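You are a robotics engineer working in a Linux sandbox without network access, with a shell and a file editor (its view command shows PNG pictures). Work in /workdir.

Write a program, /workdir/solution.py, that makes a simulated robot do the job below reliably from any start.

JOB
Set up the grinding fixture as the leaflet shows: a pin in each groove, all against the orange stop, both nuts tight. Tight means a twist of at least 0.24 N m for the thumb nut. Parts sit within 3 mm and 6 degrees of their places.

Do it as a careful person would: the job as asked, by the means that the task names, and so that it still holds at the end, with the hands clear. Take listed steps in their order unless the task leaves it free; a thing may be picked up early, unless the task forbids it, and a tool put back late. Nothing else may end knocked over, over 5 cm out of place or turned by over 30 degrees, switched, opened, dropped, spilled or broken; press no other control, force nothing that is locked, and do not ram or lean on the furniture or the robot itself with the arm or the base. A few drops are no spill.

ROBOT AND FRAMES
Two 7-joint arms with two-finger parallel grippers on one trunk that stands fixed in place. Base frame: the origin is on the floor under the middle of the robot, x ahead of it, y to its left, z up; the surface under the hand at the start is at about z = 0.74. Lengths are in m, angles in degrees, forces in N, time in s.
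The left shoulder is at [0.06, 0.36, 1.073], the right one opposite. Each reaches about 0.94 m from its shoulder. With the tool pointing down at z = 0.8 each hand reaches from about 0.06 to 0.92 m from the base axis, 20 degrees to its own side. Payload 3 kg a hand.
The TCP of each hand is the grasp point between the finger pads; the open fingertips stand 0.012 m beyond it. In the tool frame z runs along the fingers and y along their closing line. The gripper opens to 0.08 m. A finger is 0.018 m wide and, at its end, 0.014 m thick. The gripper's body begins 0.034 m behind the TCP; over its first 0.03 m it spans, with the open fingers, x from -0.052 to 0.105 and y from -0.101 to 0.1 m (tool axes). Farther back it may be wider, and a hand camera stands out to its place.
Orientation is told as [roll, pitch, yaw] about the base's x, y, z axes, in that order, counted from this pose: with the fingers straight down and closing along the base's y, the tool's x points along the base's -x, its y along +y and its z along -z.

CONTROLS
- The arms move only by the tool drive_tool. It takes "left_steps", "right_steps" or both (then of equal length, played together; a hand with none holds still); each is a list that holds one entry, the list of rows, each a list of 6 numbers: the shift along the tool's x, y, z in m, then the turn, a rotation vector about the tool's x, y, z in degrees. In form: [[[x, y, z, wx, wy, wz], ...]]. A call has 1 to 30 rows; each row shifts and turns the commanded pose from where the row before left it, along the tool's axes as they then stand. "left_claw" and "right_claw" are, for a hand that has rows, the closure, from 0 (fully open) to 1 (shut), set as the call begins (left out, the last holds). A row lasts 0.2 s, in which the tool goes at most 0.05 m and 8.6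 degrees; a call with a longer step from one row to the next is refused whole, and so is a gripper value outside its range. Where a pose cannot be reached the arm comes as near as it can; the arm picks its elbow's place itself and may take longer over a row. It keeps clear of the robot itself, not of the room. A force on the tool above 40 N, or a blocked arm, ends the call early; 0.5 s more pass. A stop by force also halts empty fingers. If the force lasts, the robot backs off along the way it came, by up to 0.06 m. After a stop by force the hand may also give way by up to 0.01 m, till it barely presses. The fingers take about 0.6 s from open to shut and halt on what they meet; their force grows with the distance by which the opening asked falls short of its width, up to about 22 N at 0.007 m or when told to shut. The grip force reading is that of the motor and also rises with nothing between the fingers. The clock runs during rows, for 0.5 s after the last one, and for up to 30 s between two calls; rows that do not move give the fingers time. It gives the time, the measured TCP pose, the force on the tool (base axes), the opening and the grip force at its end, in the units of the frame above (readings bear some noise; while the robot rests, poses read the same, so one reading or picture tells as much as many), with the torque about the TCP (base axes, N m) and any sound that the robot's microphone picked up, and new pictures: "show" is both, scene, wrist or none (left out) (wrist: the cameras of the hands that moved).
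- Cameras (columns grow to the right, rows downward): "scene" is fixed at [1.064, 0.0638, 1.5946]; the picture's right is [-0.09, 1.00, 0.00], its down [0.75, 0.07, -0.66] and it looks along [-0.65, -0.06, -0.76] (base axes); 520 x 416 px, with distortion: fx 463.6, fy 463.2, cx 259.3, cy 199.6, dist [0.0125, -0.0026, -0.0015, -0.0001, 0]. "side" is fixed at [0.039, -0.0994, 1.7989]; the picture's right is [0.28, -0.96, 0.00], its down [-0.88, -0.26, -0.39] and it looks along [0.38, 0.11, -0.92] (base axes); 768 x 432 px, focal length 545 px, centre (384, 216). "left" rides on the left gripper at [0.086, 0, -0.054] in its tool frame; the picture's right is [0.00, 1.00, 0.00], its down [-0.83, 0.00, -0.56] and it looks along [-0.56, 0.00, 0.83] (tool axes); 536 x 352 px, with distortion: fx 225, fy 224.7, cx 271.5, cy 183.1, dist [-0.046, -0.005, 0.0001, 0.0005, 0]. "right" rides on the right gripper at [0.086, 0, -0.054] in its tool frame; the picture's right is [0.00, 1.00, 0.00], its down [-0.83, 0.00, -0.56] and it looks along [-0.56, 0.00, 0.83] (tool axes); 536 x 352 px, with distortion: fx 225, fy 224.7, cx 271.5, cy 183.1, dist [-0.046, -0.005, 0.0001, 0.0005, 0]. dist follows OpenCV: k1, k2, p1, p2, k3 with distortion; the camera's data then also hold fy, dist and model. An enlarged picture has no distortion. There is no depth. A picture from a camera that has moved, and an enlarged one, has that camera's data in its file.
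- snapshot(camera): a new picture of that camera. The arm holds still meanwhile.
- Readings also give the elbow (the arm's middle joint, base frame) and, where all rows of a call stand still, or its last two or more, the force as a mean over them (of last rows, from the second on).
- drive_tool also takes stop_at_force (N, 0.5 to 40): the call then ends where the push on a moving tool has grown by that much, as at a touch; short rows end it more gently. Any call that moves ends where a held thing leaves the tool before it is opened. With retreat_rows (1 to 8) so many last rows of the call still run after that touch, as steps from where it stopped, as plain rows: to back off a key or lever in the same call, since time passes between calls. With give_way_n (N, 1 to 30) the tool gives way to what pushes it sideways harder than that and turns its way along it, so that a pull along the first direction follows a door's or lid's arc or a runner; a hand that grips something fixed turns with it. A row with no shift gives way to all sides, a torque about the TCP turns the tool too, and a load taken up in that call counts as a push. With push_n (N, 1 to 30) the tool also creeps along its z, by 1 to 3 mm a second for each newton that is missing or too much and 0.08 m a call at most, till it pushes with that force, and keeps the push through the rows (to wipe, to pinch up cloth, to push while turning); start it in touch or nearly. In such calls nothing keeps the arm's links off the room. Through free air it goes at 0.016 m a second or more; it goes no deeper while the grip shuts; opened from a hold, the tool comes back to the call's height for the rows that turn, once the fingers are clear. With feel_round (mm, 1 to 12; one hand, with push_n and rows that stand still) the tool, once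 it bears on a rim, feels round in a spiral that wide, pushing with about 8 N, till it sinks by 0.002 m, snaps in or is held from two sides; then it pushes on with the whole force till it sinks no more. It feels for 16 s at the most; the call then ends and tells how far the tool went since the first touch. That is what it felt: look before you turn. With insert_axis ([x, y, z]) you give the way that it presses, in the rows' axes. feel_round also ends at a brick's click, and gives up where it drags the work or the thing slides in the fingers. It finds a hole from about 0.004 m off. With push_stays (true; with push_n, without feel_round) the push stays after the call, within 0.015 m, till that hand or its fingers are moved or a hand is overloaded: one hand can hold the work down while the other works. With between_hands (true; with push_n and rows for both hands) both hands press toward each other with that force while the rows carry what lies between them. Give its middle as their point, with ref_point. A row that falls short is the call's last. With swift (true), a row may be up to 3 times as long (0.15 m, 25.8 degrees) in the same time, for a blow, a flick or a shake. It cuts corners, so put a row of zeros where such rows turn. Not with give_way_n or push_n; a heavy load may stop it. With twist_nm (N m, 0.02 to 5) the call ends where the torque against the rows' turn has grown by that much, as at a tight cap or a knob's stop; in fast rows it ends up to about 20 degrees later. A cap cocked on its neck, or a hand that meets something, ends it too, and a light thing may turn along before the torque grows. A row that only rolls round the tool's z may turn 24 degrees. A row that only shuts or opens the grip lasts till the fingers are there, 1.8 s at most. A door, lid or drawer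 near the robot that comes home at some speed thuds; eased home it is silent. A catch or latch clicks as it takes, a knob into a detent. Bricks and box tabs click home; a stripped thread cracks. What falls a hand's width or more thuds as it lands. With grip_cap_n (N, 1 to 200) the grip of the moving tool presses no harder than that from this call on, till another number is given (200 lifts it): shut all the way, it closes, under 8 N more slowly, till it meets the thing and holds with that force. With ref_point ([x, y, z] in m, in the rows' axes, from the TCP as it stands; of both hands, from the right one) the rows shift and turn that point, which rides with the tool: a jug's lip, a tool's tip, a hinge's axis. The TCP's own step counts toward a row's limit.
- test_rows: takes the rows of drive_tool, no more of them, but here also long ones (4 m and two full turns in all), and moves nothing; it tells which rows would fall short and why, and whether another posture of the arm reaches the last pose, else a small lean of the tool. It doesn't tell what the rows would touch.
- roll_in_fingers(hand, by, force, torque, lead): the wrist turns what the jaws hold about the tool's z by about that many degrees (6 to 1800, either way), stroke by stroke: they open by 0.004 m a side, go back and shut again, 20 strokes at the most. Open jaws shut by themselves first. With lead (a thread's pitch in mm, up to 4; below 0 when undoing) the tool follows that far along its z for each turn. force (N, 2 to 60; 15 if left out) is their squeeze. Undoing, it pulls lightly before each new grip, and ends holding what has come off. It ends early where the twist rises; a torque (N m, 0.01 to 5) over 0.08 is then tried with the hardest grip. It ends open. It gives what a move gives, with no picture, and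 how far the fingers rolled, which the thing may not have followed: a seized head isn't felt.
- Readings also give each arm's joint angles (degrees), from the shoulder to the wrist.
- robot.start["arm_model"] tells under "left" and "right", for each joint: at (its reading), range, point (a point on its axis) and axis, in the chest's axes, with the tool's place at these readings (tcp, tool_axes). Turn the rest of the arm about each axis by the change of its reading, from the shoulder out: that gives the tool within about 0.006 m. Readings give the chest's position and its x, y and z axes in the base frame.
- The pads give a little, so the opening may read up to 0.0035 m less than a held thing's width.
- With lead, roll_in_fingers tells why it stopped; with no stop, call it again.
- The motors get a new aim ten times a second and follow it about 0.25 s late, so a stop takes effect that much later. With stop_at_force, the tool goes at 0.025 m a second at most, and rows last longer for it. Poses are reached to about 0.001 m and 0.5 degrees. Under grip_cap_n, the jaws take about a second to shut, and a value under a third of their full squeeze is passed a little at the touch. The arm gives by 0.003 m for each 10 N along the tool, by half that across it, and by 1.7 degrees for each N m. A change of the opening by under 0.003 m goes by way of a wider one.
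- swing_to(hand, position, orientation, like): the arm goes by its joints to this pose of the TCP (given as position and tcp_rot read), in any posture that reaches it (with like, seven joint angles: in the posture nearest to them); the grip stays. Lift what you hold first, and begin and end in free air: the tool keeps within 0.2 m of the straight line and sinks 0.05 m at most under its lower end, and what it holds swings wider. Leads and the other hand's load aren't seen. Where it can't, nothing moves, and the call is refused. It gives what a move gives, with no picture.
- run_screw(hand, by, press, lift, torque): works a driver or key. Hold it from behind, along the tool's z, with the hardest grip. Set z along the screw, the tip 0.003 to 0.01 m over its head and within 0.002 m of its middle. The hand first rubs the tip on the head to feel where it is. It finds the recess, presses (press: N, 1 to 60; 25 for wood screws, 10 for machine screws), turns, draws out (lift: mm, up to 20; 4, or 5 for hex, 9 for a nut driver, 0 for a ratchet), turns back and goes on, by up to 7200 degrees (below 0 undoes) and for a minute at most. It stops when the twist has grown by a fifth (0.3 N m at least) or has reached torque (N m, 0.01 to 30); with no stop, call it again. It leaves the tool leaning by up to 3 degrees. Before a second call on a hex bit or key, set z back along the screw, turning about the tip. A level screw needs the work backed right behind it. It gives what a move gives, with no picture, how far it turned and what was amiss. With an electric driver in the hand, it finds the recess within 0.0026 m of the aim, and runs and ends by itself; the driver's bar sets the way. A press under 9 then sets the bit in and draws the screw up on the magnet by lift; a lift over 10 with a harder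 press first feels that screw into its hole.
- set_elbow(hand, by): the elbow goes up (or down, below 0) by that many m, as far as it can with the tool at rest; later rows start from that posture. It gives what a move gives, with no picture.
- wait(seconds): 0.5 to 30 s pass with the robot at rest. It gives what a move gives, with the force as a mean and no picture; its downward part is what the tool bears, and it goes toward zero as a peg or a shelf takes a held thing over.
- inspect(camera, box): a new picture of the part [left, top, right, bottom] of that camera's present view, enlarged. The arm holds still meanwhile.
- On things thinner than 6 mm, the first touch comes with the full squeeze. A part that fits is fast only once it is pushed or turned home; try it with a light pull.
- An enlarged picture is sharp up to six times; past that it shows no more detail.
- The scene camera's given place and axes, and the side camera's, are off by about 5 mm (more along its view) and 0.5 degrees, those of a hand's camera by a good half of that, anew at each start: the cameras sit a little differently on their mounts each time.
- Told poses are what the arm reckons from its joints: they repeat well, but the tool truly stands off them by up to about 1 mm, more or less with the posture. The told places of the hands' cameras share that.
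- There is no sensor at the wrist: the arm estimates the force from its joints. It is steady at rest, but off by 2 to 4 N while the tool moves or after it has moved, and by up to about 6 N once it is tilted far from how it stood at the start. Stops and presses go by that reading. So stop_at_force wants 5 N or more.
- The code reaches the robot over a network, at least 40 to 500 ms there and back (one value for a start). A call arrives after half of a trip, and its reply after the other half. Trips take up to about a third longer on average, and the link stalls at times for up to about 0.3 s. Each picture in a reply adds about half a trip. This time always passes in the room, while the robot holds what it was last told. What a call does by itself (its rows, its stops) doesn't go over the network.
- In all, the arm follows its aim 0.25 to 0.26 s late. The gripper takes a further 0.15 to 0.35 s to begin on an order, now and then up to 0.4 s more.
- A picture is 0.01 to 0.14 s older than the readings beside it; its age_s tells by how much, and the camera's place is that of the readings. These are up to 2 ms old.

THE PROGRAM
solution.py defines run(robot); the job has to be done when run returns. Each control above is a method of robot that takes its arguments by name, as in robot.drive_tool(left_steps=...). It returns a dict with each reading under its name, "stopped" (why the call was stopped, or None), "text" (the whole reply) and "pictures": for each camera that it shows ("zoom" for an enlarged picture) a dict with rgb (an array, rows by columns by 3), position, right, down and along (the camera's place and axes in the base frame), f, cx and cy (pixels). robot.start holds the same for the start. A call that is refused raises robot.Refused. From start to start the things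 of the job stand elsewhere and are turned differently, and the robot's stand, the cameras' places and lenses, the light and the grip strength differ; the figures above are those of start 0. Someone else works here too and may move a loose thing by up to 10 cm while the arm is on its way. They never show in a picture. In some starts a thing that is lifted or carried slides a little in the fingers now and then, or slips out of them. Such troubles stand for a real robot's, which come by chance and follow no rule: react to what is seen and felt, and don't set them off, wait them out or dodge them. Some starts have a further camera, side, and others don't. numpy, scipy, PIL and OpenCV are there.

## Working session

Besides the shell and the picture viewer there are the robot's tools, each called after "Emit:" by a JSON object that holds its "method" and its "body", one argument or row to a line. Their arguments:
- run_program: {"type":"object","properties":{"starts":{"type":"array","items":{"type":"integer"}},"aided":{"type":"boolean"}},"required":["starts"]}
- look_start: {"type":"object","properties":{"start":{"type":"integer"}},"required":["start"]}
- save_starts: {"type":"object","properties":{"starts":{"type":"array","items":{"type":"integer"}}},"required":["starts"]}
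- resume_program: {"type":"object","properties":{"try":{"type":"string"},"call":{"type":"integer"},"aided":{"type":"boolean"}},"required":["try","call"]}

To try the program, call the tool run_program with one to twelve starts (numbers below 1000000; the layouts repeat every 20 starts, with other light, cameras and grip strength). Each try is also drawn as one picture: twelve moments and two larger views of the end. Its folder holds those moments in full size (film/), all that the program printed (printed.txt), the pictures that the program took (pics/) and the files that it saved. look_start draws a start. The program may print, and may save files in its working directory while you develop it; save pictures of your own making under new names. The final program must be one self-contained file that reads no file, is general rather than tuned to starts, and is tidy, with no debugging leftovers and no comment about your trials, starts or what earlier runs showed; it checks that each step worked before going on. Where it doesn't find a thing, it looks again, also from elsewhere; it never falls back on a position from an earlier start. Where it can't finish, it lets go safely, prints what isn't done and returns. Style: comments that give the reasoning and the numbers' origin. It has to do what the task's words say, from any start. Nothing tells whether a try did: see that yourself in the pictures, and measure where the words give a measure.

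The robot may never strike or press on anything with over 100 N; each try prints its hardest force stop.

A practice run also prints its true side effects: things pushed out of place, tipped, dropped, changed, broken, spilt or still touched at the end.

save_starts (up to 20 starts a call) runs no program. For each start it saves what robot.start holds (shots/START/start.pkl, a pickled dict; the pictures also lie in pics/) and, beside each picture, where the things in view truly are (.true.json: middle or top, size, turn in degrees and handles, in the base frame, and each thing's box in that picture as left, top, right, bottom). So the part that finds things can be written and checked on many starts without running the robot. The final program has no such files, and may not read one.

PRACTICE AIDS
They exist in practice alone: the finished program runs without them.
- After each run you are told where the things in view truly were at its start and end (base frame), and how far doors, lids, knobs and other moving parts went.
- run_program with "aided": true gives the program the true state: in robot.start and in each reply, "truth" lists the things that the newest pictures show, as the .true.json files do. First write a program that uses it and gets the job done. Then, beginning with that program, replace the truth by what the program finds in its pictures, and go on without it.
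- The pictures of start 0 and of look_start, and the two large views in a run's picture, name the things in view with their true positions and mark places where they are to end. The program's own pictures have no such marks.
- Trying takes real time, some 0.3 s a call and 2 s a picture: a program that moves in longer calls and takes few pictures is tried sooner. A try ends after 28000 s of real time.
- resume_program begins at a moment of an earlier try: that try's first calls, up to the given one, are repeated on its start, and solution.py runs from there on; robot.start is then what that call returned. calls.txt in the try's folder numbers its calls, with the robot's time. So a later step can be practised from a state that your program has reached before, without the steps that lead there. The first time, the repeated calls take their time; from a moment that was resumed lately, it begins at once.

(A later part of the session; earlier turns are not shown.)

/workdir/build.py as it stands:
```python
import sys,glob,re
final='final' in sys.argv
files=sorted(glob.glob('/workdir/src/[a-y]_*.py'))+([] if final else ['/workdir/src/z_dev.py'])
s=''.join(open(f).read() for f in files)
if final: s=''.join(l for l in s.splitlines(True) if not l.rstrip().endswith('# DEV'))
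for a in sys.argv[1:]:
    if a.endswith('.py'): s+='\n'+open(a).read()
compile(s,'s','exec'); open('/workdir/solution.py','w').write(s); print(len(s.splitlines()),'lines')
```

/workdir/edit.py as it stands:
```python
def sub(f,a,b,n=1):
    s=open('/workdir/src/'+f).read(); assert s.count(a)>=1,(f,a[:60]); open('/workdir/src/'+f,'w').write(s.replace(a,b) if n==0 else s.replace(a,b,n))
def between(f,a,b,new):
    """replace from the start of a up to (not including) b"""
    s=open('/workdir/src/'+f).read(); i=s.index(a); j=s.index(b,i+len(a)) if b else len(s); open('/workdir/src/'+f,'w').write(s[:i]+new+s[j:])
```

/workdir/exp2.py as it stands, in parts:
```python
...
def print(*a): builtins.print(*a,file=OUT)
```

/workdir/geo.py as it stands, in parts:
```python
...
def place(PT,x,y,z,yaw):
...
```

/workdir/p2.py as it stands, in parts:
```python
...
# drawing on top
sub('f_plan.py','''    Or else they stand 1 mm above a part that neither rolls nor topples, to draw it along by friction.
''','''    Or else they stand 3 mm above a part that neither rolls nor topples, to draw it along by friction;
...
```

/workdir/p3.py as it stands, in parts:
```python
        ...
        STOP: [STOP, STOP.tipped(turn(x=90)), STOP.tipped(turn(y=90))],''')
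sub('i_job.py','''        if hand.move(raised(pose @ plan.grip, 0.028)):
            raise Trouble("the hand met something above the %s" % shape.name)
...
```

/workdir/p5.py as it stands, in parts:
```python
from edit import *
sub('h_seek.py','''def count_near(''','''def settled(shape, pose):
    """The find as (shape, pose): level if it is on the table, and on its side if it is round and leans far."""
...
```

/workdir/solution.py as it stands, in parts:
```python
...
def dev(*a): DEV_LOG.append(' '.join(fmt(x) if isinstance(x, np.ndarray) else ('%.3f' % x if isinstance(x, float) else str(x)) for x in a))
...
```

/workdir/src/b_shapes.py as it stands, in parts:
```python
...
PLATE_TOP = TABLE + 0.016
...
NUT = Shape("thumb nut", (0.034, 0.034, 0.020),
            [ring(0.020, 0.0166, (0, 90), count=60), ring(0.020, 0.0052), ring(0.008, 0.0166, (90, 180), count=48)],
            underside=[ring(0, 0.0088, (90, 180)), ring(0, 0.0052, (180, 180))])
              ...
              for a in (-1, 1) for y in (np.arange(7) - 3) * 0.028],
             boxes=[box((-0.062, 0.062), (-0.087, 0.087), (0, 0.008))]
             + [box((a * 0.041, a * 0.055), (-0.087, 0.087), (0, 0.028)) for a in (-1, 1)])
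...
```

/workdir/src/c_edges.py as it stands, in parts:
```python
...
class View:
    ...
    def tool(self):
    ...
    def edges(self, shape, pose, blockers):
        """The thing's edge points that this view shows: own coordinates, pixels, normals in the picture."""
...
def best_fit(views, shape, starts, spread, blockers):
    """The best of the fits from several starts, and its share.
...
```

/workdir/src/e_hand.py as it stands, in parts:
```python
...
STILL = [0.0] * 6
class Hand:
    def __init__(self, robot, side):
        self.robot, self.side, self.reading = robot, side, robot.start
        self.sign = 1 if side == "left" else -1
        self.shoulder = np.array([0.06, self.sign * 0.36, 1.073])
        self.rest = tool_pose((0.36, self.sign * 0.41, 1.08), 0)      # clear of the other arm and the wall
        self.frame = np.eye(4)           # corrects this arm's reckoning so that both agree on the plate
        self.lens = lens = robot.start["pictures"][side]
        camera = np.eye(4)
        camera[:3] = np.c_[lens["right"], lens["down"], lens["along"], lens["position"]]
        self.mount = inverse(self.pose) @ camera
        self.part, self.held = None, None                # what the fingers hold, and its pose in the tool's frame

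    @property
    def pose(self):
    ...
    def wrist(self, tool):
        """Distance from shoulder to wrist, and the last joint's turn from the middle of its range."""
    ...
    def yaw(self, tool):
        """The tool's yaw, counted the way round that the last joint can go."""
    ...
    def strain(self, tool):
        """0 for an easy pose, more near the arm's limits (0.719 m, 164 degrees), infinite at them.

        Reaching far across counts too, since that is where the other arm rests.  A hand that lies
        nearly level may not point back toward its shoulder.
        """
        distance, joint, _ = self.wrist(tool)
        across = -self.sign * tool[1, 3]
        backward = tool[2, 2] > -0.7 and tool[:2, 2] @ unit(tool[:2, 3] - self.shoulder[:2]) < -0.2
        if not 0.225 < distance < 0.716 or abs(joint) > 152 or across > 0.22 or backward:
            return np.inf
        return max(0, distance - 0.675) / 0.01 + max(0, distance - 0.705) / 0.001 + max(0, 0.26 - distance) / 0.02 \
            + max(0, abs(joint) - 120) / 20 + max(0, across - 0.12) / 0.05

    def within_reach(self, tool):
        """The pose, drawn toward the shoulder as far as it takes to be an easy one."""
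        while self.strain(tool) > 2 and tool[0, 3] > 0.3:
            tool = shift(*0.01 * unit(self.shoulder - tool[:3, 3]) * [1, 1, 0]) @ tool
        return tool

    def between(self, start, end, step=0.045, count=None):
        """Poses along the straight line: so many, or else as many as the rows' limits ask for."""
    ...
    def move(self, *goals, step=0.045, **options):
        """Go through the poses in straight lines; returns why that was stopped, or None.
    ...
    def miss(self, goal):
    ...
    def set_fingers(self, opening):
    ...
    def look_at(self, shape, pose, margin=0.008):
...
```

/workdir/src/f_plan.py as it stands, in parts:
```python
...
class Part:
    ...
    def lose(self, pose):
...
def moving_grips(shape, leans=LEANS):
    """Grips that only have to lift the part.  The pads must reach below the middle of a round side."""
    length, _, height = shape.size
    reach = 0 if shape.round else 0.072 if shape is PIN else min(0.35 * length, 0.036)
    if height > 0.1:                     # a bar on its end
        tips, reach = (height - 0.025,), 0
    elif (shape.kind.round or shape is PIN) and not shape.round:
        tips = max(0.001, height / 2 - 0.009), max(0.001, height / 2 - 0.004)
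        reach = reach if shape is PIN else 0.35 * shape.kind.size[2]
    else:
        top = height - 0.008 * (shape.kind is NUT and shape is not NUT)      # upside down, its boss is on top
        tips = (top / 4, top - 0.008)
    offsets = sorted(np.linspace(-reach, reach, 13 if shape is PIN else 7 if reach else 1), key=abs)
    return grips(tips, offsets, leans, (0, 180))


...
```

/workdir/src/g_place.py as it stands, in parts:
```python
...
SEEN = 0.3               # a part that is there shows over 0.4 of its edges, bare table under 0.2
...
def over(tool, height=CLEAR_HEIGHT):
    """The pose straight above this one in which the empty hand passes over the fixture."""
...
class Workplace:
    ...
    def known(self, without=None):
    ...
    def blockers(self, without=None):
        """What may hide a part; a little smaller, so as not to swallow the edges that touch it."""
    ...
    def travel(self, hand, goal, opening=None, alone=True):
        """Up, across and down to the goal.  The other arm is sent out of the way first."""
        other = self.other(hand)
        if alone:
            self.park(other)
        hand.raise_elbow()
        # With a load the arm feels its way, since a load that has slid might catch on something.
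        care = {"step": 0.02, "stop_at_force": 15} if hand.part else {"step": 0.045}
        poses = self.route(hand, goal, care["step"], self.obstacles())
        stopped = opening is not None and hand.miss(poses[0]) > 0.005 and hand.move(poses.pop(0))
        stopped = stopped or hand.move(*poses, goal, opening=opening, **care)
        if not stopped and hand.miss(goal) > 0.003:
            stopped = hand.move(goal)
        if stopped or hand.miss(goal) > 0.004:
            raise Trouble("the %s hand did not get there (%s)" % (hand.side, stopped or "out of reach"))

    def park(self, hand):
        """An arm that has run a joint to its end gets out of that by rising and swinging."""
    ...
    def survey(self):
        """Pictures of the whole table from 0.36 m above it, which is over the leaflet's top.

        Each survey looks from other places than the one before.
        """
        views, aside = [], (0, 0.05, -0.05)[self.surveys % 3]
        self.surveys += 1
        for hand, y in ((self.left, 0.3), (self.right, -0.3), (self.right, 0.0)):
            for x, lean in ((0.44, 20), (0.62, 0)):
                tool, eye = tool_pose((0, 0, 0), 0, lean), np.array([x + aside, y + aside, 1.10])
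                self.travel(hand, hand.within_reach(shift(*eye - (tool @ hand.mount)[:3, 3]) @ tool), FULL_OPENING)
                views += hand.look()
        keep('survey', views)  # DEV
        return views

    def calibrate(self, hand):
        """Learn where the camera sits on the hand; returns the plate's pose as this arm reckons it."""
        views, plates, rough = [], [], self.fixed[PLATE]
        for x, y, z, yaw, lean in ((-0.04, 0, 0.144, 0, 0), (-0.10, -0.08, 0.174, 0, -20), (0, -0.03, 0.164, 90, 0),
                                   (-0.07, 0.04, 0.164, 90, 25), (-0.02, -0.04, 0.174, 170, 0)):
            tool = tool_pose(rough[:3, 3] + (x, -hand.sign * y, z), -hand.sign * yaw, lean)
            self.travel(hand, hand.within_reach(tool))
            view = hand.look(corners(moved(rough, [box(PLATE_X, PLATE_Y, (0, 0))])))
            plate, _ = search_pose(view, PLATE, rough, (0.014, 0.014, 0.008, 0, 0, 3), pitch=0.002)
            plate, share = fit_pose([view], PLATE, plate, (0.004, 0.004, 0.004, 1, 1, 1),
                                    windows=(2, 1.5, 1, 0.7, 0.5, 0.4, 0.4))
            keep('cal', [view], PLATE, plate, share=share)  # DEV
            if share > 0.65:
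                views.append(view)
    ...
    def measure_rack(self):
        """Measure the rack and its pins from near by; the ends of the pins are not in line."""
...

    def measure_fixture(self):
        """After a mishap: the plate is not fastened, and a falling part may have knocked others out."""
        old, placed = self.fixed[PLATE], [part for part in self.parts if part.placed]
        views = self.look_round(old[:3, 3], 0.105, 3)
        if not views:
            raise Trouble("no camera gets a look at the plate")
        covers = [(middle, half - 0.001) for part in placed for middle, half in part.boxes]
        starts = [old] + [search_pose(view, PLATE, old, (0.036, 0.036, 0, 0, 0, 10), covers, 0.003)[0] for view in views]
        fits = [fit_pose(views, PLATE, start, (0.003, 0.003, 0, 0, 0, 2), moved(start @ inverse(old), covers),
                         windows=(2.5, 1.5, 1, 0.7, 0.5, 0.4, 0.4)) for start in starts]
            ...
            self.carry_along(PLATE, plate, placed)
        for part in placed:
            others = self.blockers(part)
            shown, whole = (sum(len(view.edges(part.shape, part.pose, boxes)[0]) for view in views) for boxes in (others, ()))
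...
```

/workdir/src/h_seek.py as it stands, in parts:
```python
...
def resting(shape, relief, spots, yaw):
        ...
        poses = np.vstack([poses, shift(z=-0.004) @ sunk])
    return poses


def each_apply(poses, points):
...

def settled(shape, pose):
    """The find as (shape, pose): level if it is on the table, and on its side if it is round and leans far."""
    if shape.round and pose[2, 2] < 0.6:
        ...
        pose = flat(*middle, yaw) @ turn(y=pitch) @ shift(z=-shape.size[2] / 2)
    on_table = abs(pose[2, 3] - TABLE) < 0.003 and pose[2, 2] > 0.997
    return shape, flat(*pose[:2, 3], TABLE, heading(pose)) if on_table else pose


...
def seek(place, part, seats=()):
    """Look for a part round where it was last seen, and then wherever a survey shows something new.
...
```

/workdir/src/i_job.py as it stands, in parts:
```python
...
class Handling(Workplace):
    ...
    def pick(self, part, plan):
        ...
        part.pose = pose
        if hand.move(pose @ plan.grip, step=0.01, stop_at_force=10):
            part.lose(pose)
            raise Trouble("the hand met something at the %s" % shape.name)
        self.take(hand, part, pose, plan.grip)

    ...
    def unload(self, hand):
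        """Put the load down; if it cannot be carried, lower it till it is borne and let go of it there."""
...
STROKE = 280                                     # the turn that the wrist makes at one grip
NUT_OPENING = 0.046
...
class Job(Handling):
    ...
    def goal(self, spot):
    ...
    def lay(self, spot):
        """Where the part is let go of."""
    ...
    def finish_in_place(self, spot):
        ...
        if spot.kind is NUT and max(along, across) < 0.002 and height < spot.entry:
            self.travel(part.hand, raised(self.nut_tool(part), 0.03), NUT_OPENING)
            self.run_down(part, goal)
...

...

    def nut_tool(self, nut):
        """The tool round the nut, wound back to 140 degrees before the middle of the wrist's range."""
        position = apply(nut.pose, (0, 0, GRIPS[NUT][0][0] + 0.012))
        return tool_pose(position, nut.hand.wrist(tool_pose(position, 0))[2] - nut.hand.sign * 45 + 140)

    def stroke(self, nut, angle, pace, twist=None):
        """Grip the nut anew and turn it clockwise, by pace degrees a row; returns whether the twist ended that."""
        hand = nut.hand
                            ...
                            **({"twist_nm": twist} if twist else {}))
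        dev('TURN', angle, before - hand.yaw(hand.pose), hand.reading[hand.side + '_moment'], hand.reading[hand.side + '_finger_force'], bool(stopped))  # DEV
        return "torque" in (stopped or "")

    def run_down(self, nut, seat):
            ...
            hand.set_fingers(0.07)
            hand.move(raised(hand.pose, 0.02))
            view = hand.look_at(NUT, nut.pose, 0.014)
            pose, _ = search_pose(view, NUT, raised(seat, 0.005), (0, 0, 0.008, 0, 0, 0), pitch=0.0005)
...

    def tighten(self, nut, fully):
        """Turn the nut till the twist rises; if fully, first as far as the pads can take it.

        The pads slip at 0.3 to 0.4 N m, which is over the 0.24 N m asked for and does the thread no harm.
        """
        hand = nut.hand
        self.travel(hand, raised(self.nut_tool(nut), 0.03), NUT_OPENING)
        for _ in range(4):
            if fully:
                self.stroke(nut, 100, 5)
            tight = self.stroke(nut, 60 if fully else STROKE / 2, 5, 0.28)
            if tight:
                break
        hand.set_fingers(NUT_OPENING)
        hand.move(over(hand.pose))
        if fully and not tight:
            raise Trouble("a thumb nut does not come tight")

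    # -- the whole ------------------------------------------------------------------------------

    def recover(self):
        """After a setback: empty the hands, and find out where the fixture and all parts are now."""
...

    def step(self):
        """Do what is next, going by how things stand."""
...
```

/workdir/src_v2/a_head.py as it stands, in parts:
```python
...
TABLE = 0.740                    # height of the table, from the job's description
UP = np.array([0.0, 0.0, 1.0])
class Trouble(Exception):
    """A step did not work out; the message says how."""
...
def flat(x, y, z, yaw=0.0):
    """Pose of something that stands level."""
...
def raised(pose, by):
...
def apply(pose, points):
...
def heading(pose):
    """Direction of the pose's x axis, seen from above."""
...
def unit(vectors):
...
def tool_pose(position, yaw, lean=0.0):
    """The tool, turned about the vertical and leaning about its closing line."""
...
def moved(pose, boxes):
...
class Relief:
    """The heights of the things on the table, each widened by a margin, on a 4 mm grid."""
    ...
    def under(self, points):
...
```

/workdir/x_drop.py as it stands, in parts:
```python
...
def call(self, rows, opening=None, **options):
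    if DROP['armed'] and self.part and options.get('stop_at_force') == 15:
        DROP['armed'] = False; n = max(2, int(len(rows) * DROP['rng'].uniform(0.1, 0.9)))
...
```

```bash
cd /workdir && grep -l roll_in_fingers runs/*/solution.py | head; for r in $(grep -l roll_in_fingers runs/*/solution.py | head -3); do d=$(dirname $r); tail -n 12 $d/printed.txt | cut -c1-260; done; echo; python3 - <<'E'
import glob,re,collections
A=[];F=[]
for f in sorted(glob.glob('/workdir/runs/02[5-8]*/dev.txt')):
    L=[l for l in open(f) if l.startswith('TURN 60 ')]
    if L: 
        A.append(f.split('/')[-2][-3:].strip('t')+':'+','.join(('%.0f'%float(l.split()[2]) if 'True' in l else 'x') for l in L[:8])); F.append(float(L[0].split()[-2]))
print(' '.join(A)); print(min(F),max(F))
E
```

```text
runs/009_start0/solution.py
runs/010_start1/solution.py
runs/010_start2/solution.py
runs/010_start3/solution.py
runs/010_start4/solution.py
runs/010_start5/solution.py
runs/010_start8/solution.py
runs/011_start4/solution.py
runs/012_start4/solution.py
runs/013_start0/solution.py
Not done: the hand met something
Not done: the fingers missed the thumb nut
Not done: the right hand did not get there (stopped in row 7 (right hand): the held thing left the tool; the commanded pose is now the measured one)

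44:57,6 50:8,8 58:2,9 49:1,1 52:6,2 53:9,1 55:18,0 101:20,x,2 104:4,4 105:0,0 106:1,10 107:1,4 110:15,13 113:11,16 114:16,x,x,x,x,x,59 62:13,32 63:x,x,x,x,x,x,x,x 66:37,47 68:20,8 69:9,1 71:1,1 73:0,5 75:13,11 77:0,22
20.4 44.2
```

```bash
cd /workdir && sed -n 750,757p runs/028_start63/calls.txt | cut -c1-140; cat > x_nut.py <<'E'
def real_run(robot):
    robot.start['pictures']={'right':robot.snapshot(camera='right')['pictures']['right']}; h=Hand(robot,'right'); top=h.pose
    az=h.wrist(top)[2]
    def roll(deg,per,**k):
        n=int(round(abs(deg)/per)); y0=h.yaw(h.pose)
        st=h.call([[0,0,0,0,0,deg/n]]*n+[STILL]*2,**k)
        return '%.0f'%(y0-h.yaw(h.pose)) if st else 'x'
    def back(j,w):
        if h.opening<0.044: h.set_fingers(0.046)
        h.move(tool_pose(top[:3,3],az+45+j))
        if w: h.set_fingers(0)
    for j in (140,40,-60):
        for w in (0,1):
            out=[]
            for t in ((0.05,0.1,0.15,0.2) if not w else (0.15,0.2,0.24,0.28,0.32,0.36,0.42)):
                back(j,w); out.append('%.2f:%s'%(t,roll(40,5,twist_nm=t)))
            print(j,w,*out)
    for t in (0.24,0.3,0.4):
        back(0,0); r=robot.roll_in_fingers(hand='right',by=60,force=22,torque=t,lead=1.5); h.reading=r
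        print(t,[l[:200] for l in r['text'].split('\n') if any(w in l for w in('roll','twist','stop'))],r['stopped'])
E
python3 build.py x_nut.py
```

```text
750 2177.3 s drive_tool
751 2181.2 s drive_tool
752 2182.8 s drive_tool
753 2187.3 s drive_tool
754 2188.8 s drive_tool
755 2191.6 s drive_tool
756 2193.4 s drive_tool
757 2198.7 s drive_tool
2279 lines
```

Emit:
{"method": "resume_program", "body": {
  "try": "028_start63",
  "call": 754
}}

```text
start 63: the program ran to its end; ended at 2483 s after 115 calls; force stops 0; side effects: none; picture: runs/029_start63/film.png
truly, at the start (base frame, m): steel dowel middle [0.421, 0.105, 0.756], turned 43.0 degrees; steel dowel middle [0.588, 0.416, 0.756], turned -177.0 degrees; steel dowel middle [0.47, 0.111, 0.756], turned 71.0 degrees; steel dowel middle [0.467, 0.04, 0.756], turned -108.0 degrees; grooved vee bar middle [0.452, -0.342, 0.751], turned 76.0 degrees; grooved vee bar middle [0.791, -0.322, 0.751], turned 4.0 degrees; orange end stop middle [0.645, -0.255, 0.761], turned 91.0 degrees; pin blank middle [0.591, 0.29, 0.767], turned -97.0 degrees; pin blank middle [0.593, 0.261, 0.767], turned -97.0 degrees; pin blank middle [0.587, 0.234, 0.767], turned -97.0 degrees; pin blank middle [0.58, 0.207, 0.767], turned -97.0 degrees; pin blank middle [0.583, 0.178, 0.767], turned -97.0 degrees; pin blank middle [0.576, 0.151, 0.767], turned -97.0 degrees; brass clamp bar middle [0.569, -0.335, 0.748], turned -108.0 degrees; spacer collar middle [0.685, -0.176, 0.748], turned -101.0 degrees; spacer collar middle [0.385, -0.2, 0.748], turned 10.0 degrees
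truly, at the end (base frame, m): steel dowel middle [0.542, -0.1, 0.76], turned 11.0 degrees; steel dowel middle [0.542, 0.052, 0.76], turned 101.0 degrees; steel dowel middle [0.618, -0.101, 0.76], turned 25.0 degrees; steel dowel middle [0.618, 0.051, 0.76], turned -62.0 degrees; grooved vee bar middle [0.618, -0.025, 0.767], turned 90.0 degrees; grooved vee bar middle [0.542, -0.025, 0.767], turned 90.0 degrees; orange end stop middle [0.663, -0.025, 0.765], turned 90.0 degrees; pin blank middle [0.58, -0.058, 0.777], turned -90.0 degrees; pin blank middle [0.58, -0.014, 0.777], turned 90.0 degrees; pin blank middle [0.58, -0.036, 0.777], turned -90.0 degrees; pin blank middle [0.581, 0.008, 0.777], turned -90.0 degrees; pin blank middle [0.581, 0.03, 0.777], turned -90.0 degrees; pin blank middle [0.58, -0.08, 0.777], turned -90.0 degrees; brass clamp bar middle [0.579, -0.024, 0.788], turned -90.0 degrees; spacer collar middle [0.58, 0.051, 0.803], turned 3.0 degrees; spacer collar middle [0.579, -0.1, 0.804], turned 30.0 degrees
140 0 0.05:x 0.10:x 0.15:x 0.20:x
140 1 0.15:17 0.20:15 0.24:x 0.28:x 0.32:x 0.36:x 0.42:x
40 0 0.05:x 0.10:x 0.15:x 0.20:x
40 1 0.15:4 0.20:35 0.24:36 0.28:x 0.32:x 0.36:x 0.42:x
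-60 0 0.05:x 0.10:x 0.15:x 0.20:x
-60 1 0.15:0 0.20:3 0.24:x 0.28:x 0.32:x 0.36:x 0.42:x
0.24 ['fingers rolled: 29.0', 'stopped: the twist at the wrist rose to the torque asked for'] the twist at the wrist rose to the torque asked for
0.3 ['fingers rolled: 60.0'] None
0.4 ['fingers rolled: 60.0'] None
```

```bash
cd /workdir && grep -n -B1 -A6 "^NUT" src/b_shapes.py | head -20; cat > x_nut.py <<'E'
def real_run(robot):
    robot.start['pictures']={'right':robot.snapshot(camera='right')['pictures']['right']}; h=Hand(robot,'right'); top=h.pose
    az=h.wrist(top)[2]
    def roll(deg,per,**k):
        n=int(round(abs(deg)/per)); y0=h.yaw(h.pose)
        st=h.call([[0,0,0,0,0,deg/n]]*n+[STILL]*2,**k)
        return '%.0f'%(y0-h.yaw(h.pose)) if st else 'x'
    def back(j,w,dz=0):
        if h.opening<0.044: h.set_fingers(0.046)
        h.move(tool_pose(top[:3,3]+dz*UP,az+45+j))
        if w: h.set_fingers(0)
    back(100,1); out=[]
    for i in range(24):
        roll(3,3); out.append('%.1f'%(h.opening*1e3))
    print('w',*out)
    for dz in (0,-0.005,0.005,0.009):
        for per in ((3,8,23) if dz==0 else (8,)):
            out=[]; fails=0
            for t in (0.2,0.24,0.28,0.32,0.36,0.42,0.5):
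                back(100,1,dz); r=roll(min(28*per,200),per,twist_nm=t); out.append('%.2f:%s'%(t,r)); fails+=r=='x'
                if fails==2: break
            print(dz,per,*out,'w%.1f'%(h.opening*1e3))
E
python3 build.py x_nut.py
```

```text
114-# The knurled head is 12 mm high and stands on a boss; its radius here is the knurls' mean.
115:NUT = Shape("thumb nut", (0.034, 0.034, 0.020),
116-            [ring(0.020, 0.0166, (0, 90), count=60), ring(0.020, 0.0052), ring(0.008, 0.0166, (90, 180), count=48)],
117-            underside=[ring(0, 0.0088, (90, 180)), ring(0, 0.0052, (180, 180))])
118-
119-
120-# The vee bar's grooves are 11 mm wide and 5.4 mm deep; they cut the top edges of its block.
121-VEE_BLOCK = block(0.176, 0.020, 0.022)
--
146-SLANT = 48
147:NUT_ASLANT = NUT.tipped(turn(y=SLANT), sunk=0.006)
148-LIES = {DOWEL: [DOWEL, DOWEL.tipped(turn(y=90))],
149-        COLLAR: [COLLAR, COLLAR.tipped(turn(y=90))],
150-        NUT: [NUT, NUT.tipped(turn(y=90)), NUT.tipped(turn(x=180)), NUT_ASLANT],
151-        VEE: [VEE, VEE.tipped(turn(x=90)), VEE.tipped(turn(x=180)), VEE.tipped(turn(y=90))],
152-        BRASS: [BRASS, BRASS.tipped(turn(x=90)), BRASS.tipped(turn(y=90))],
153-        STOP: [STOP, STOP.tipped(turn(x=90)), STOP.tipped(turn(y=90))],
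2281 lines
```

Emit:
{"method": "resume_program", "body": {
  "try": "028_start63",
  "call": 754
}}

```text
start 63: the program ran to its end; ended at 2489 s after 99 calls; force stops 0; side effects: pf nut0 is still touched; picture: runs/030_start63/film.png
truly, at the start (base frame, m): steel dowel middle [0.421, 0.105, 0.756], turned 43.0 degrees; steel dowel middle [0.588, 0.416, 0.756], turned -177.0 degrees; steel dowel middle [0.47, 0.111, 0.756], turned 71.0 degrees; steel dowel middle [0.467, 0.04, 0.756], turned -108.0 degrees; grooved vee bar middle [0.452, -0.342, 0.751], turned 76.0 degrees; grooved vee bar middle [0.791, -0.322, 0.751], turned 4.0 degrees; orange end stop middle [0.645, -0.255, 0.761], turned 91.0 degrees; pin blank middle [0.591, 0.29, 0.767], turned -97.0 degrees; pin blank middle [0.593, 0.261, 0.767], turned -97.0 degrees; pin blank middle [0.587, 0.234, 0.767], turned -97.0 degrees; pin blank middle [0.58, 0.207, 0.767], turned -97.0 degrees; pin blank middle [0.583, 0.178, 0.767], turned -97.0 degrees; pin blank middle [0.576, 0.151, 0.767], turned -97.0 degrees; brass clamp bar middle [0.569, -0.335, 0.748], turned -108.0 degrees; spacer collar middle [0.685, -0.176, 0.748], turned -101.0 degrees; spacer collar middle [0.385, -0.2, 0.748], turned 10.0 degrees
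truly, at the end (base frame, m): steel dowel middle [0.541, -0.1, 0.76], turned 11.0 degrees; steel dowel middle [0.542, 0.052, 0.76], turned 101.0 degrees; grooved vee bar middle [0.618, -0.025, 0.767], turned 90.0 degrees; grooved vee bar middle [0.542, -0.024, 0.767], turned 90.0 degrees; orange end stop middle [0.662, -0.025, 0.765], turned 90.0 degrees; pin blank middle [0.58, -0.058, 0.777], turned -90.0 degrees; pin blank middle [0.58, -0.014, 0.777], turned 90.0 degrees; pin blank middle [0.58, -0.036, 0.777], turned -90.0 degrees; pin blank middle [0.58, 0.008, 0.777], turned -90.0 degrees; pin blank middle [0.58, 0.03, 0.777], turned -90.0 degrees; pin blank middle [0.58, -0.08, 0.777], turned -90.0 degrees; brass clamp bar middle [0.579, -0.024, 0.788], turned -90.0 degrees; spacer collar middle [0.58, 0.052, 0.803], turned 3.0 degrees; spacer collar middle [0.579, -0.1, 0.804], turned 30.0 degrees; thumb nut middle [0.579, 0.052, 0.821], turned 57.0 degrees; thumb nut middle [0.579, -0.1, 0.822], turned -149.0 degrees
w 32.6 33.0 33.3 33.6 33.6 33.6 33.6 33.6 33.3 33.0 32.6 33.0 33.3 33.6 33.6 33.6 33.6 33.6 33.3 33.0 32.6 32.6 33.3 33.3
0 3 0.20:4 0.24:5 0.28:67 0.32:x 0.36:x w33.6
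0 8 0.20:41 0.24:x 0.28:x w33.6
0 23 0.20:198 0.24:x 0.28:x w32.6
-0.005 8 0.20:1 0.24:x 0.28:x w32.6
0.005 8 0.20:x 0.24:x w32.6
0.009 8 0.20:x 0.24:x w32.3
```

```bash
cd /workdir && python3 - <<'E'
s=open('x_nut.py').read()
i=s.index('    back(100,1); out')
s=s[:i]+'''    for dz,per in ((0,1.3),(0,2),(0,3),(-0.003,1.3),(-0.006,1.3),(0.003,1.3)):
        out=[]; fails=0
        for k,t in enumerate((0.24,0.28,0.32,0.36,0.40,0.45,0.5)):
            back(100-7*k,0,dz); r=roll(28*per,per,twist_nm=t,opening=0); out.append('%.2f:%s'%(t,r)); fails+=r=='x'
            if fails==2: break
        print(dz,per,*out,'w%.1f'%(h.opening*1e3))
    back(0,0)
'''
open('x_nut.py','w').write(s)
E
python3 build.py x_nut.py
```

```text
2277 lines
```

Emit:
{"method": "resume_program", "body": {
  "try": "028_start63",
  "call": 754
}}

```text
start 63: the program ran to its end; ended at 2423 s after 68 calls; force stops 0; side effects: none; picture: runs/031_start63/film.png
truly, at the start (base frame, m): steel dowel middle [0.421, 0.105, 0.756], turned 43.0 degrees; steel dowel middle [0.588, 0.416, 0.756], turned -177.0 degrees; steel dowel middle [0.47, 0.111, 0.756], turned 71.0 degrees; steel dowel middle [0.467, 0.04, 0.756], turned -108.0 degrees; grooved vee bar middle [0.452, -0.342, 0.751], turned 76.0 degrees; grooved vee bar middle [0.791, -0.322, 0.751], turned 4.0 degrees; orange end stop middle [0.645, -0.255, 0.761], turned 91.0 degrees; pin blank middle [0.591, 0.29, 0.767], turned -97.0 degrees; pin blank middle [0.593, 0.261, 0.767], turned -97.0 degrees; pin blank middle [0.587, 0.234, 0.767], turned -97.0 degrees; pin blank middle [0.58, 0.207, 0.767], turned -97.0 degrees; pin blank middle [0.583, 0.178, 0.767], turned -97.0 degrees; pin blank middle [0.576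, 0.151, 0.767], turned -97.0 degrees; brass clamp bar middle [0.569, -0.335, 0.748], turned -108.0 degrees; spacer collar middle [0.685, -0.176, 0.748], turned -101.0 degrees; spacer collar middle [0.385, -0.2, 0.748], turned 10.0 degrees
truly, at the end (base frame, m): steel dowel middle [0.543, 0.051, 0.76], turned 101.0 degrees; steel dowel middle [0.619, 0.051, 0.76], turned -62.0 degrees; grooved vee bar middle [0.619, -0.025, 0.767], turned 90.0 degrees; grooved vee bar middle [0.543, -0.025, 0.767], turned 90.0 degrees; orange end stop middle [0.663, -0.026, 0.765], turned 90.0 degrees; pin blank middle [0.58, -0.058, 0.777], turned -90.0 degrees; pin blank middle [0.581, -0.014, 0.777], turned 90.0 degrees; pin blank middle [0.581, -0.036, 0.777], turned -90.0 degrees; pin blank middle [0.581, 0.008, 0.777], turned -90.0 degrees; pin blank middle [0.581, 0.03, 0.777], turned -90.0 degrees; pin blank middle [0.58, -0.08, 0.777], turned -90.0 degrees; brass clamp bar middle [0.579, -0.025, 0.788], turned -90.0 degrees; spacer collar middle [0.581, 0.051, 0.803], turned 3.0 degrees; spacer collar middle [0.579, -0.1, 0.804], turned 30.0 degrees; thumb nut middle [0.58, 0.051, 0.821], turned 63.0 degrees; thumb nut middle [0.58, -0.101, 0.822], turned -149.0 degrees
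0 1.3 0.24:36 0.28:x 0.32:x w33.6
0 2 0.24:4 0.28:x 0.32:x w33.0
0 3 0.24:39 0.28:x 0.32:x w32.6
-0.003 1.3 0.24:7 0.28:x 0.32:x w33.6
-0.006 1.3 0.24:9 0.28:5 0.32:31 0.36:23 0.40:16 0.45:x 0.50:x w33.0
0.003 1.3 0.24:14 0.28:x 0.32:x w33.0
```

```bash
cd /workdir && grep -n -E "^COLLAR|^STUD_TOP|^STUD_Y|STUD_TOP =" src/b_shapes.py | cut -c1-150; python3 - <<'E'
s=open('x_nut.py').read()
s=s.replace("((0,1.3),(0,2),(0,3),(-0.003,1.3),(-0.006,1.3),(0.003,1.3))","((-0.004,1.3),(-0.005,1.3),(-0.006,4),(-0.006,1.3),(-0.008,1.3),(-0.008,4),(-0.010,1.3),(-0.010,4),(-0.013,2))")
open('x_nut.py','w').write(s)
E
python3 build.py x_nut.py
```

```text
89:STUD_Y, STUD_TOP = 0.076, 0.070          # dowel holes and the bars' holes have the studs' spacing
108:COLLAR = Shape("collar", (0.022, 0.022, 0.016),
2277 lines
```

Emit:
{"method": "resume_program", "body": {
  "try": "028_start63",
  "call": 754
}}

```text
start 63: the program ran to its end; ended at 2663 s after 149 calls; force stops 0; side effects: none; picture: runs/032_start63/film.png
truly, at the start (base frame, m): steel dowel middle [0.421, 0.105, 0.756], turned 43.0 degrees; steel dowel middle [0.588, 0.416, 0.756], turned -177.0 degrees; steel dowel middle [0.47, 0.111, 0.756], turned 71.0 degrees; steel dowel middle [0.467, 0.04, 0.756], turned -108.0 degrees; grooved vee bar middle [0.452, -0.342, 0.751], turned 76.0 degrees; grooved vee bar middle [0.791, -0.322, 0.751], turned 4.0 degrees; orange end stop middle [0.645, -0.255, 0.761], turned 91.0 degrees; pin blank middle [0.591, 0.29, 0.767], turned -97.0 degrees; pin blank middle [0.593, 0.261, 0.767], turned -97.0 degrees; pin blank middle [0.587, 0.234, 0.767], turned -97.0 degrees; pin blank middle [0.58, 0.207, 0.767], turned -97.0 degrees; pin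 blank middle [0.583, 0.178, 0.767], turned -97.0 degrees; pin blank middle [0.576, 0.151, 0.767], turned -97.0 degrees; brass clamp bar middle [0.569, -0.335, 0.748], turned -108.0 degrees; spacer collar middle [0.685, -0.176, 0.748], turned -101.0 degrees; spacer collar middle [0.385, -0.2, 0.748], turned 10.0 degrees
truly, at the end (base frame, m): steel dowel middle [0.542, 0.051, 0.76], turned 101.0 degrees; steel dowel middle [0.618, 0.05, 0.76], turned -62.0 degrees; grooved vee bar middle [0.618, -0.026, 0.767], turned 90.0 degrees; grooved vee bar middle [0.542, -0.025, 0.767], turned 90.0 degrees; orange end stop middle [0.663, -0.026, 0.765], turned 90.0 degrees; pin blank middle [0.58, -0.058, 0.777], turned -90.0 degrees; pin blank middle [0.581, -0.014, 0.777], turned 90.0 degrees; pin blank middle [0.58, -0.036, 0.777], turned -90.0 degrees; pin blank middle [0.581, 0.008, 0.777], turned -90.0 degrees; pin blank middle [0.581, 0.03, 0.777], turned -90.0 degrees; pin blank middle [0.58, -0.08, 0.777], turned -90.0 degrees; brass clamp bar middle [0.579, -0.025, 0.788], turned -90.0 degrees; spacer collar middle [0.58, 0.051, 0.803], turned 3.0 degrees; spacer collar middle [0.579, -0.101, 0.804], turned 29.0 degrees; thumb nut middle [0.58, 0.051, 0.821], turned 50.0 degrees; thumb nut middle [0.579, -0.101, 0.822], turned -149.0 degrees
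-0.004 1.3 0.24:36 0.28:x 0.32:x w33.6
-0.005 1.3 0.24:9 0.28:34 0.32:x 0.36:x w33.6
-0.006 4 0.24:10 0.28:40 0.32:26 0.36:22 0.40:x 0.45:x w33.9
-0.006 1.3 0.24:13 0.28:6 0.32:3 0.36:23 0.40:x 0.45:12 0.50:x w33.0
-0.008 1.3 0.24:18 0.28:11 0.32:4 0.36:28 0.40:23 0.45:x 0.50:x w32.6
-0.008 4 0.24:23 0.28:15 0.32:x 0.36:x w33.6
-0.01 1.3 0.24:4 0.28:16 0.32:8 0.36:2 0.40:x 0.45:x w33.6
-0.01 4 0.24:24 0.28:19 0.32:13 0.36:98 0.40:x 0.45:x w32.6
-0.013 2 0.24:6 0.28:22 0.32:16 0.36:40 0.40:x 0.45:x w32.6
```

```bash
cd /workdir && cat > e4.py <<'E'
from edit import *
sub('e_hand.py','''        self.part, self.held = None, None                # what the fingers hold, and its pose in the tool's frame
''','''        self.part, self.held = None, None                # what the fingers hold, and its pose in the tool's frame
        self.failures = []                               # poses that the tool did not get to
''')
between('e_hand.py','''        Reaching far across counts too''','''    def within_reach''','''        Reaching far across counts too, since that is where the other arm rests, and so does a pose like
        one that failed.  A hand that lies nearly level has to point more or less across its arm's plane.
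        """
        distance, joint, _ = self.wrist(tool)
        across, outward = -self.sign * tool[1, 3], tool[:2, 2] @ unit(tool[:2, 3] - self.shoulder[:2])
        if not 0.225 < distance < 0.716 or abs(joint) > 152 or across > 0.22 \\
                or (tool[2, 2] > -0.7 and not -0.2 < outward < 0.85):
            return np.inf
        failed = sum(abs(tool - pose)[:2, 3].max() < 0.015 and abs(tool - pose)[:3, :3].max() < 0.15 for pose in self.failures)
        return max(0, distance - 0.675) / 0.01 + max(0, distance - 0.705) / 0.001 + max(0, 0.26 - distance) / 0.02 \\
            + max(0, abs(joint) - 120) / 20 + max(0, across - 0.12) / 0.05 + 8 * failed

''')
sub('g_place.py','''                return poses
        raise Trouble("there is no free way''','''                return poses
        hand.failures.append(goal)
        raise Trouble("there is no free way''')
sub('g_place.py','''        if stopped or hand.miss(goal) > 0.004:
''','''        if stopped or hand.miss(goal) > 0.004:
            hand.failures += [] if stopped else [goal]
''')
sub('i_job.py','''        if hand.move(pose @ plan.grip, step=0.01, stop_at_force=10):
            part.lose(pose)
            raise Trouble("the hand met something at the %s" % shape.name)
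''','''        if hand.move(pose @ plan.grip, step=0.01, stop_at_force=10) or hand.miss(pose @ plan.grip) > 0.004:
            hand.failures.append(pose @ plan.grip)
            part.lose(pose)
            raise Trouble("the fingers did not get round the %s" % shape.name)
''')
# audit after the seek
between('g_place.py','''    def measure_fixture''','''        old, placed = self''','''    def measure_fixture(self):
        """After a mishap: the plate is not fastened, so it may have moved.  Returns the pictures."""
''')
s=open('src/g_place.py').read()
i=s.index('        for part in placed:\n            others = self.blockers(part)')
s=s[:i]+'''        return views

    def audit(self, views):
        """A falling part may have knocked others out of their places; what is mostly hidden is taken on trust."""
        missing = []
        for part in (part for part in self.parts if part.placed):
            others = self.blockers(part)
            shown, whole = (sum(len(view.edges(part.shape, part.pose, boxes)[0]) for view in views) for boxes in (others, ()))
            share = best_fit(views, part.shape, [part.pose], (0.001, 0.001, 0.0005, 2, 0, 0.5), others)[1]
            dev('AUDIT', part.shape.name, shown / max(whole, 1), share)  # DEV
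            if shown > 0.5 * whole and share < SEEN:
                missing.append(part)
        for part in missing:
            part.lose(part.pose)
'''
open('src/g_place.py','w').write(s)
between('i_job.py','''    def recover(self):''','''    def step(self):''','''    def seek_lost(self):
        for spot in self.spots:
            if spot.part and spot.part.pose is None:
                seats = [raised(self.goal(spot), height) for height in np.arange(0, spot.entry, 0.003)]
                seek(self, spot.part, seats + [self.lay(spot)])

    def recover(self):
        """After a setback: empty the hands, and find out where the fixture and all parts are now."""
        for hand in self.hands:
            if hand.part:
                self.unload(hand)
            if hand.askew > 30:
                self.park(hand)
        self.rack_measured = self.pins_checked = False
        views = self.measure_fixture()
        self.measure_rack()
        self.seek_lost()                 # first, since what fell may lie on top of other parts and hide them
        self.audit(views)
        self.seek_lost()
        self.upset = False

''')
# rack floor, beds
sub('b_shapes.py','(-0.087, 0.087), (0, 0.008))]','(-0.087, 0.087), (0, 0.006))]')
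sub('f_plan.py','''tips = max(0.001, height / 2 - 0.009), max(0.001, height / 2 - 0.004)''','''tips = max(0.001, height / 2 - 0.009), max(0.002, height / 2 - 0.004)''')
sub('h_seek.py','''def settled(shape, pose):
    """The find as (shape, pose): level if it is on the table, and on its side if it is round and leans far."""''','''def settled(shape, pose, relief):
    """The find as (shape, pose): level if it lies flat on something, and on its side if it is round and leans far."""''')
sub('h_seek.py','''    on_table = abs(pose[2, 3] - TABLE) < 0.003 and pose[2, 2] > 0.997
    return shape, flat(*pose[:2, 3], TABLE, heading(pose)) if on_table else pose''','''    bed = relief.under(pose[:3, 3])
    for height in (TABLE, bed) if bed < PLATE_TOP + 0.001 else (TABLE,):
        if abs(pose[2, 3] - height) < 0.003 and pose[2, 2] > 0.997:
            return shape, flat(*pose[:2, 3], height, heading(pose))
    return shape, pose''')
sub('h_seek.py','settled(shape, pose)\n    place.clutter','settled(shape, pose, Relief(place.known(), 0))\n    place.clutter')
# nuts
between('i_job.py','''    def nut_tool(self, nut):''','''        return tool_pose(position, nut.hand''','''    def nut_tool(self, nut):
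        """The tool round the nut, wound back to 140 degrees before the middle of the wrist's range.

        The head lies deep between the fingers, where they slip at about 0.4 N m; at their tips it is 0.25.
        """
        position = apply(nut.pose, (0, 0, 0.009))
''')
sub('i_job.py','''self.travel(part.hand, raised(self.nut_tool(part), 0.03), NUT_OPENING)''','''self.travel(part.hand, raised(self.nut_tool(part), 0.04), NUT_OPENING)''')
sub('i_job.py','''            hand.move(raised(hand.pose, 0.02))
            view = hand.look_at(NUT''','''            hand.move(raised(hand.pose, 0.029))
            view = hand.look_at(NUT''')
between('i_job.py','''    def tighten(self, nut, fully):''','''    # -- the whole ---''','''    def tighten(self, nut, fully):
        """Turn the nut till the twist rises: to 0.15 N m to make it snug, or else well over the 0.24 asked for.

        The aim is half as much again; where the pads slip before that, it comes down toward the least.
        """
        hand = nut.hand
        self.travel(hand, raised(self.nut_tool(nut), 0.04), NUT_OPENING)
        strokes = [(84, 3, twist) for twist in (0.36, 0.36, 0.33, 0.33, 0.3, 0.3, 0.27, 0.27)] if fully \\
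            else [(STROKE / 2, 5, 0.15)] * 4
        tight = any(self.stroke(nut, *stroke) for stroke in strokes)
        hand.set_fingers(NUT_OPENING)
        hand.move(over(hand.pose))
        if fully and not tight:
            raise Trouble("a thumb nut does not come tight")

''')
sub('i_job.py',"dev('TURN', angle, before","dev('TURN', angle, twist, before")
E
python3 e4.py && python3 build.py && grep -n -E "TROUBLE|FORCED" runs/028_start66/dev.txt runs/028_start68/dev.txt runs/028_start75/dev.txt | cut -c15-120
```

```text
2278 lines
66/dev.txt:118:FORCED dowel 17 32 [640.63  23.8  777.6 ]
66/dev.txt:119:TROUBLE the dowel slipped out of the fingers
66/dev.txt:336:FORCED pin 9 32 [842.13 142.01 797.22]
66/dev.txt:337:TROUBLE the pin slipped out of the fingers
66/dev.txt:391:TROUBLE the fingers missed the pin
66/dev.txt:452:TROUBLE the fingers missed the pin
66/dev.txt:749:FORCED thumb nut 17 24 [682.41  29.05 843.22]
66/dev.txt:750:TROUBLE the thumb nut slipped out of the fingers
68/dev.txt:191:FORCED stop 10 40 [ 528.61 -338.61  777.99]
68/dev.txt:192:TROUBLE the stop slipped out of the fingers
68/dev.txt:232:TROUBLE the stop slipped out of the fingers
68/dev.txt:480:FORCED brass bar 20 31 [ 568.9  -123.79  802.39]
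68/dev.txt:481:TROUBLE the brass bar slipped out of the fingers
68/dev.txt:533:TROUBLE no hand can get at the pin
68/dev.txt:754:TROUBLE a pin does not stay against the stop
68/dev.txt:920:FORCED collar 31 40 [602.86 -63.24 818.88]
68/dev.txt:921:TROUBLE the collar slipped out of the fingers
68/dev.txt:995:TROUBLE the thumb nut slipped out of the fingers
75/dev.txt:91:TROUBLE the dowel slipped out of the fingers
75/dev.txt:167:FORCED dowel 14 35 [496.62 300.55 792.51]
75/dev.txt:168:TROUBLE the dowel slipped out of the fingers
75/dev.txt:399:TROUBLE the pin did not go in as it was held
75/dev.txt:429:TROUBLE the pin is not where it was
75/dev.txt:475:TROUBLE the pin is not where it was
75/dev.txt:523:TROUBLE the pin is not where it was
75/dev.txt:658:TROUBLE the brass bar slipped out of the fingers
75/dev.txt:750:FORCED collar 14 48 [ 485.45 -240.96  762.77]
75/dev.txt:751:TROUBLE the collar slipped out of the fingers
75/dev.txt:830:FORCED thumb nut 18 22 [578.58 -59.86 847.89]
75/dev.txt:831:TROUBLE the thumb nut slipped out of the fingers
75/dev.txt:898:TROUBLE the right hand did not get there (out of reach)
```

```bash
cd /workdir && python3 - <<'E'
from edit import *
sub('h_seek.py','for height in (TABLE, bed) if bed','for height in (bed, TABLE) if bed')
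E
f(){ sed -n "$2,$3p" runs/028_start$1/dev.txt | grep -v -E "^AUDIT|^PIN |^RACK|^PLATE" | grep -E "$4" | sed -E "s/ J \[.*E \[[^]]*\]//; s/stopped in row/STOP/; s/ \((left|right) hand\)//; s/the force on the tool changed by as much as was asked;/force/; s/'stop_at_force'/saf/; s/\{\}//; s/  +/ /g" | cut -c1-140; echo; }
f 66 360 391 "^[A-Z]|claw': 1|saf|stop_at"; f 66 425 475 "^[A-Z]|claw': 1|stop_at" | head -16;  f 68 500 760 "^(SEEK|PLAN|PUT|TROUBLE|NUDGE|GAP|PUSH|CHECK|STOP)" | head -64
```

```text
SEEK pin [842.13 142.01 760. ] 0.115 (0.63, 0, '[857. 144. 762.]') (0.55, 0, '[869. 148. 766.]') (0.57, 0, '[844. 144. 761.]')
SEEK pin [855.87 143.72 765.29] 0.040 (0.55, 0, '[867. 146. 766.]') (0.53, 0, '[869. 146. 767.]') (0.48, 0, '[847. 143. 761.]')
PLAN pin left 10.595 [36. 0. 15.89] lean -30.000 at [865.45 145.02 765.24]
LOOK1 pin 0.42515045 [ 0. 1.12 -0.02][-0. 0. -0.43]
LOOK2 pin 0.566 [-0. 1.7 0.03][-0. 0. -0.08]
 #314 t789 l [895.3 154.1 787.9] [-0.2, 43.5, -169.0] F [1.6, 2.0, 1.6] w 0.014 {saf: 10} 
 #315 t790 l [895.3 154.1 788.2] [-0.2, 43.5, -169.0] F [1.1, 2.5, 1.8] w 0.000 {'left_claw': 1.0} 
TROUBLE the fingers missed the pin

SEEK pin [872.76 141.68 765.25] 0.040 (0.47, 0, '[855. 138. 761.]') (0.42, 0, '[867. 141. 768.]') (0.38, 0, '[843. 133. 759.]')
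SEEK pin [846.05 210.01 769.33] 0.040 (0.29, 0, '[844. 211. 766.]') (0.22, 0, '[843. 212. 763.]') (0.22, 0, '[848. 212. 766.]')
SEEK pin [843.69 136.67 764.94] 0.040 (0.58, 0, '[846. 133. 768.]') (0.56, 0, '[854. 135. 763.]') (0.49, 0, '[845. 135. 765.]')
PLAN pin left 6.679 [-73. 0. 13.88] lean -10.000 at [842.82 132.17 768.17]
LOOK1 pin 0.800 [-0.21 1.1 0.01][-0. 0. 0.1]
LOOK2 pin 0.754 [-0.07 -0.07 -0.04][ 0. -0. 0.03]
 #367 t928 l [770.8 117.2 781.2] [-0.2, 10.3, -166.1] F [-0.4, 1.1, 1.9] w 0.013 {saf: 10} 
 #368 t929 l [771. 116.9 781.9] [-0.2, 10.3, -166.1] F [0.4, 1.9, 2.6] w 0.000 {'left_claw': 1.0} 
TROUBLE the fingers missed the pin

SEEK pin [ 631.14 -130.26 760. ] 0.115 (0.72, 0, '[ 613. -135. 776.]') (0.34, 0, '[630. -92. 773.]') (0.31, 0, '[630. -96. 780.]')
SEEK pin [ 612.84 -135.32 779.39] 0.040 (0.75, 0, '[ 613. -136. 777.]') (0.5, 0, '[ 613. -108. 775.]') (0.46, 0, '[ 604. -108. 773.]')
SEEK pin [631.31 -86.26 760. ] 0.115 (0.36, 0, '[628. -94. 780.]') (0.38, 0, '[630. -91. 773.]') (0.32, 0, '[ 605. -102. 771.]')
SEEK pin [628.2 -93.83 783.06] 0.040 (0.67, 0, '[626. -92. 776.]') (0.5, 0, '[634. -92. 780.]') (0.38, 0, '[635. -95. 777.]')
SEEK brass bar [ 568.9 -123.79 760. ] 0.115 (0.92, 0, '[ 532. -129. 749.]') (0.74, 0, '[ 527. -129. 737.]') (0.72, 0, '[ 527. -120. 748.]')
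SEEK brass bar [ 530.13 -128.95 757.3 ] 0.040 (0.92, 0, '[ 532. -129. 752.]') (0.7, 0, '[ 526. -120. 750.]') (0.69, 0, '[ 527. -120. 750.]')
TROUBLE no hand can get at the pin
SEEK pin [625.61 -92.39 760. ] 0.115 (0.51, 0, '[628. -92. 777.]') (0.4, 0, '[628. -94. 778.]') (0.3, 0, '[630. -94. 782.]')
SEEK pin [627.91 -91.74 780.21] 0.040 (0.52, 0, '[625. -93. 775.]') (0.37, 0, '[633. -96. 781.]') (0.3, 0, '[633. -93. 780.]')
SEEK pin [651.49 141.55 760. ] 0.115 (0.31, 0, '[684. 160. 748.]') (0.29, 0, '[687. 135. 748.]') (0.29, 0, '[681. 160. 746.]')
SEEK pin [683.52 160.18 750.67] 0.040 (0.28, 0, '[687. 160. 746.]') (0.26, 0, '[689. 136. 748.]') (0.18, 0, '[689. 159. 756.]')
SEEK pin [686.79 134.28 751.29] 0.040 (0.23, 0, '[687. 158. 746.]') (0.22, 0, '[687. 156. 756.]') (0.2, 0, '[690. 135. 748.]')
SEEK pin [968. 348. 760.] 0.115
SEEK pin [ 984. -536. 760.] 0.115
PLAN pin right 13.604 [60. 0. 15.35] lean 20.000 at [624.57 -92.56 775.08]
PUT pin 1.322 1 [ 680. -225. 740.] 0.000
PLAN brass bar left 8.113 [24. 0. 20.] lean -0.000 at [ 531.8 -129.2 751.91]
PUT brass bar 6.576 92 [780. 100. 740.] 90.000
PLAN pin right 4.006 [-73. 0. 7.] lean -0.000 at [ 612.83 -135.68 777.48]
PUSH 22.017 [-0.13 0.33 0.3 ][-0. 0. -0.]
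CHECK pin 0.673 [ 0.11 -0.15 0.02][ 0.01 -0. 0.04]
PLAN pin right 2.277 [-73. 0. 12.5] lean -0.000 at [ 680.65 -225.01 740. ]
PUSH 22.251 [-0.02 0.17 0.4 ][ 0. -0. 0.]
CHECK pin 1.021 [ 0.03 -0.4 -0. ][ 0.02 -0. -0.15]
STOP 0.796 [-0.79 1.58 0.13][ 2.64 -0.09 0.07]
GAP [-0.59 -0.08 2.23 2.45 -0.05 -0.09] -0.186
GAP [23.12 23.17 2.21 2.18 23.12 22.91] -0.173
GAP [-0.61 -0.03 -0.21 -0.19 -0.17 -0.03] -0.154
GAP [-0.57 0.02 2.46 2.38 0.12 0.06] -0.095
GAP [-0.63 -0.2 2.54 2.29 0.1 0.03] -0.236
GAP [-0.79 -0.22 -0.78 -0.59 -0.31 -0.09] -0.751
PUSH 12.547 [-0.46 0.67 -0. ][ 0. 0. -0.04]
CHECK pin 0.968 [ 0.22 -0.44 -0.01][-0.02 -0. -0.09]
STOP 0.815 [-0.65 2.29 -0.27][ 3.88 -0.21 0.06]
GAP [-0.36 0.09 2.18 2.37 -0.19 -0.07] -0.163
GAP [23.15 23.29 2.36 2.52 23.23 23.07] -0.398
GAP [-0.53 0.1 -0.06 -0.04 -0.14 -0.09] -0.276
GAP [-0.37 0.29 2.51 2.27 -0.06 0.1 ] -0.035
GAP [-0.61 -0.06 2.48 2.48 -0.08 -0.03] -0.158
GAP [-0.64 -0.21 -0.63 -0.51 -0.3 -0.16] -0.756
PUSH 12.763 [ 0.03 -0.73 -0.3 ][0.1 0.2 0.06]
CHECK pin 0.664 [-0.01 -1.21 0. ][-0.02 -0. 0.02]
STOP 0.783 [-0.77 2.33 0.21][3.82 0.01 0.02]
GAP [-0.56 -0.43 -0.04 2.07 -0.21 -0.22] -0.282
GAP [23.14 23.04 2.56 2.04 23.04 22.84] -0.303
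GAP [-0.66 -0.29 -0.22 -0.18 -0.41 -0.1 ] -0.225
GAP [-0.62 -0.04 2.38 2.15 -0.11 -0.1 ] -0.073
GAP [-0.77 -0.26 2.39 2.2 -0.22 -0.09] -0.146
GAP [-0.82 -0.38 -0.7 -0.55 -0.32 -0.18] -0.625
PUSH 12.671 [ 0.36 -0.23 -0.8 ][ 0. 0.2 -0.24]
CHECK pin 0.629 [-0.07 -0.62 0. ][-0.01 0. -0.01]
TROUBLE a pin does not stay against the stop
```

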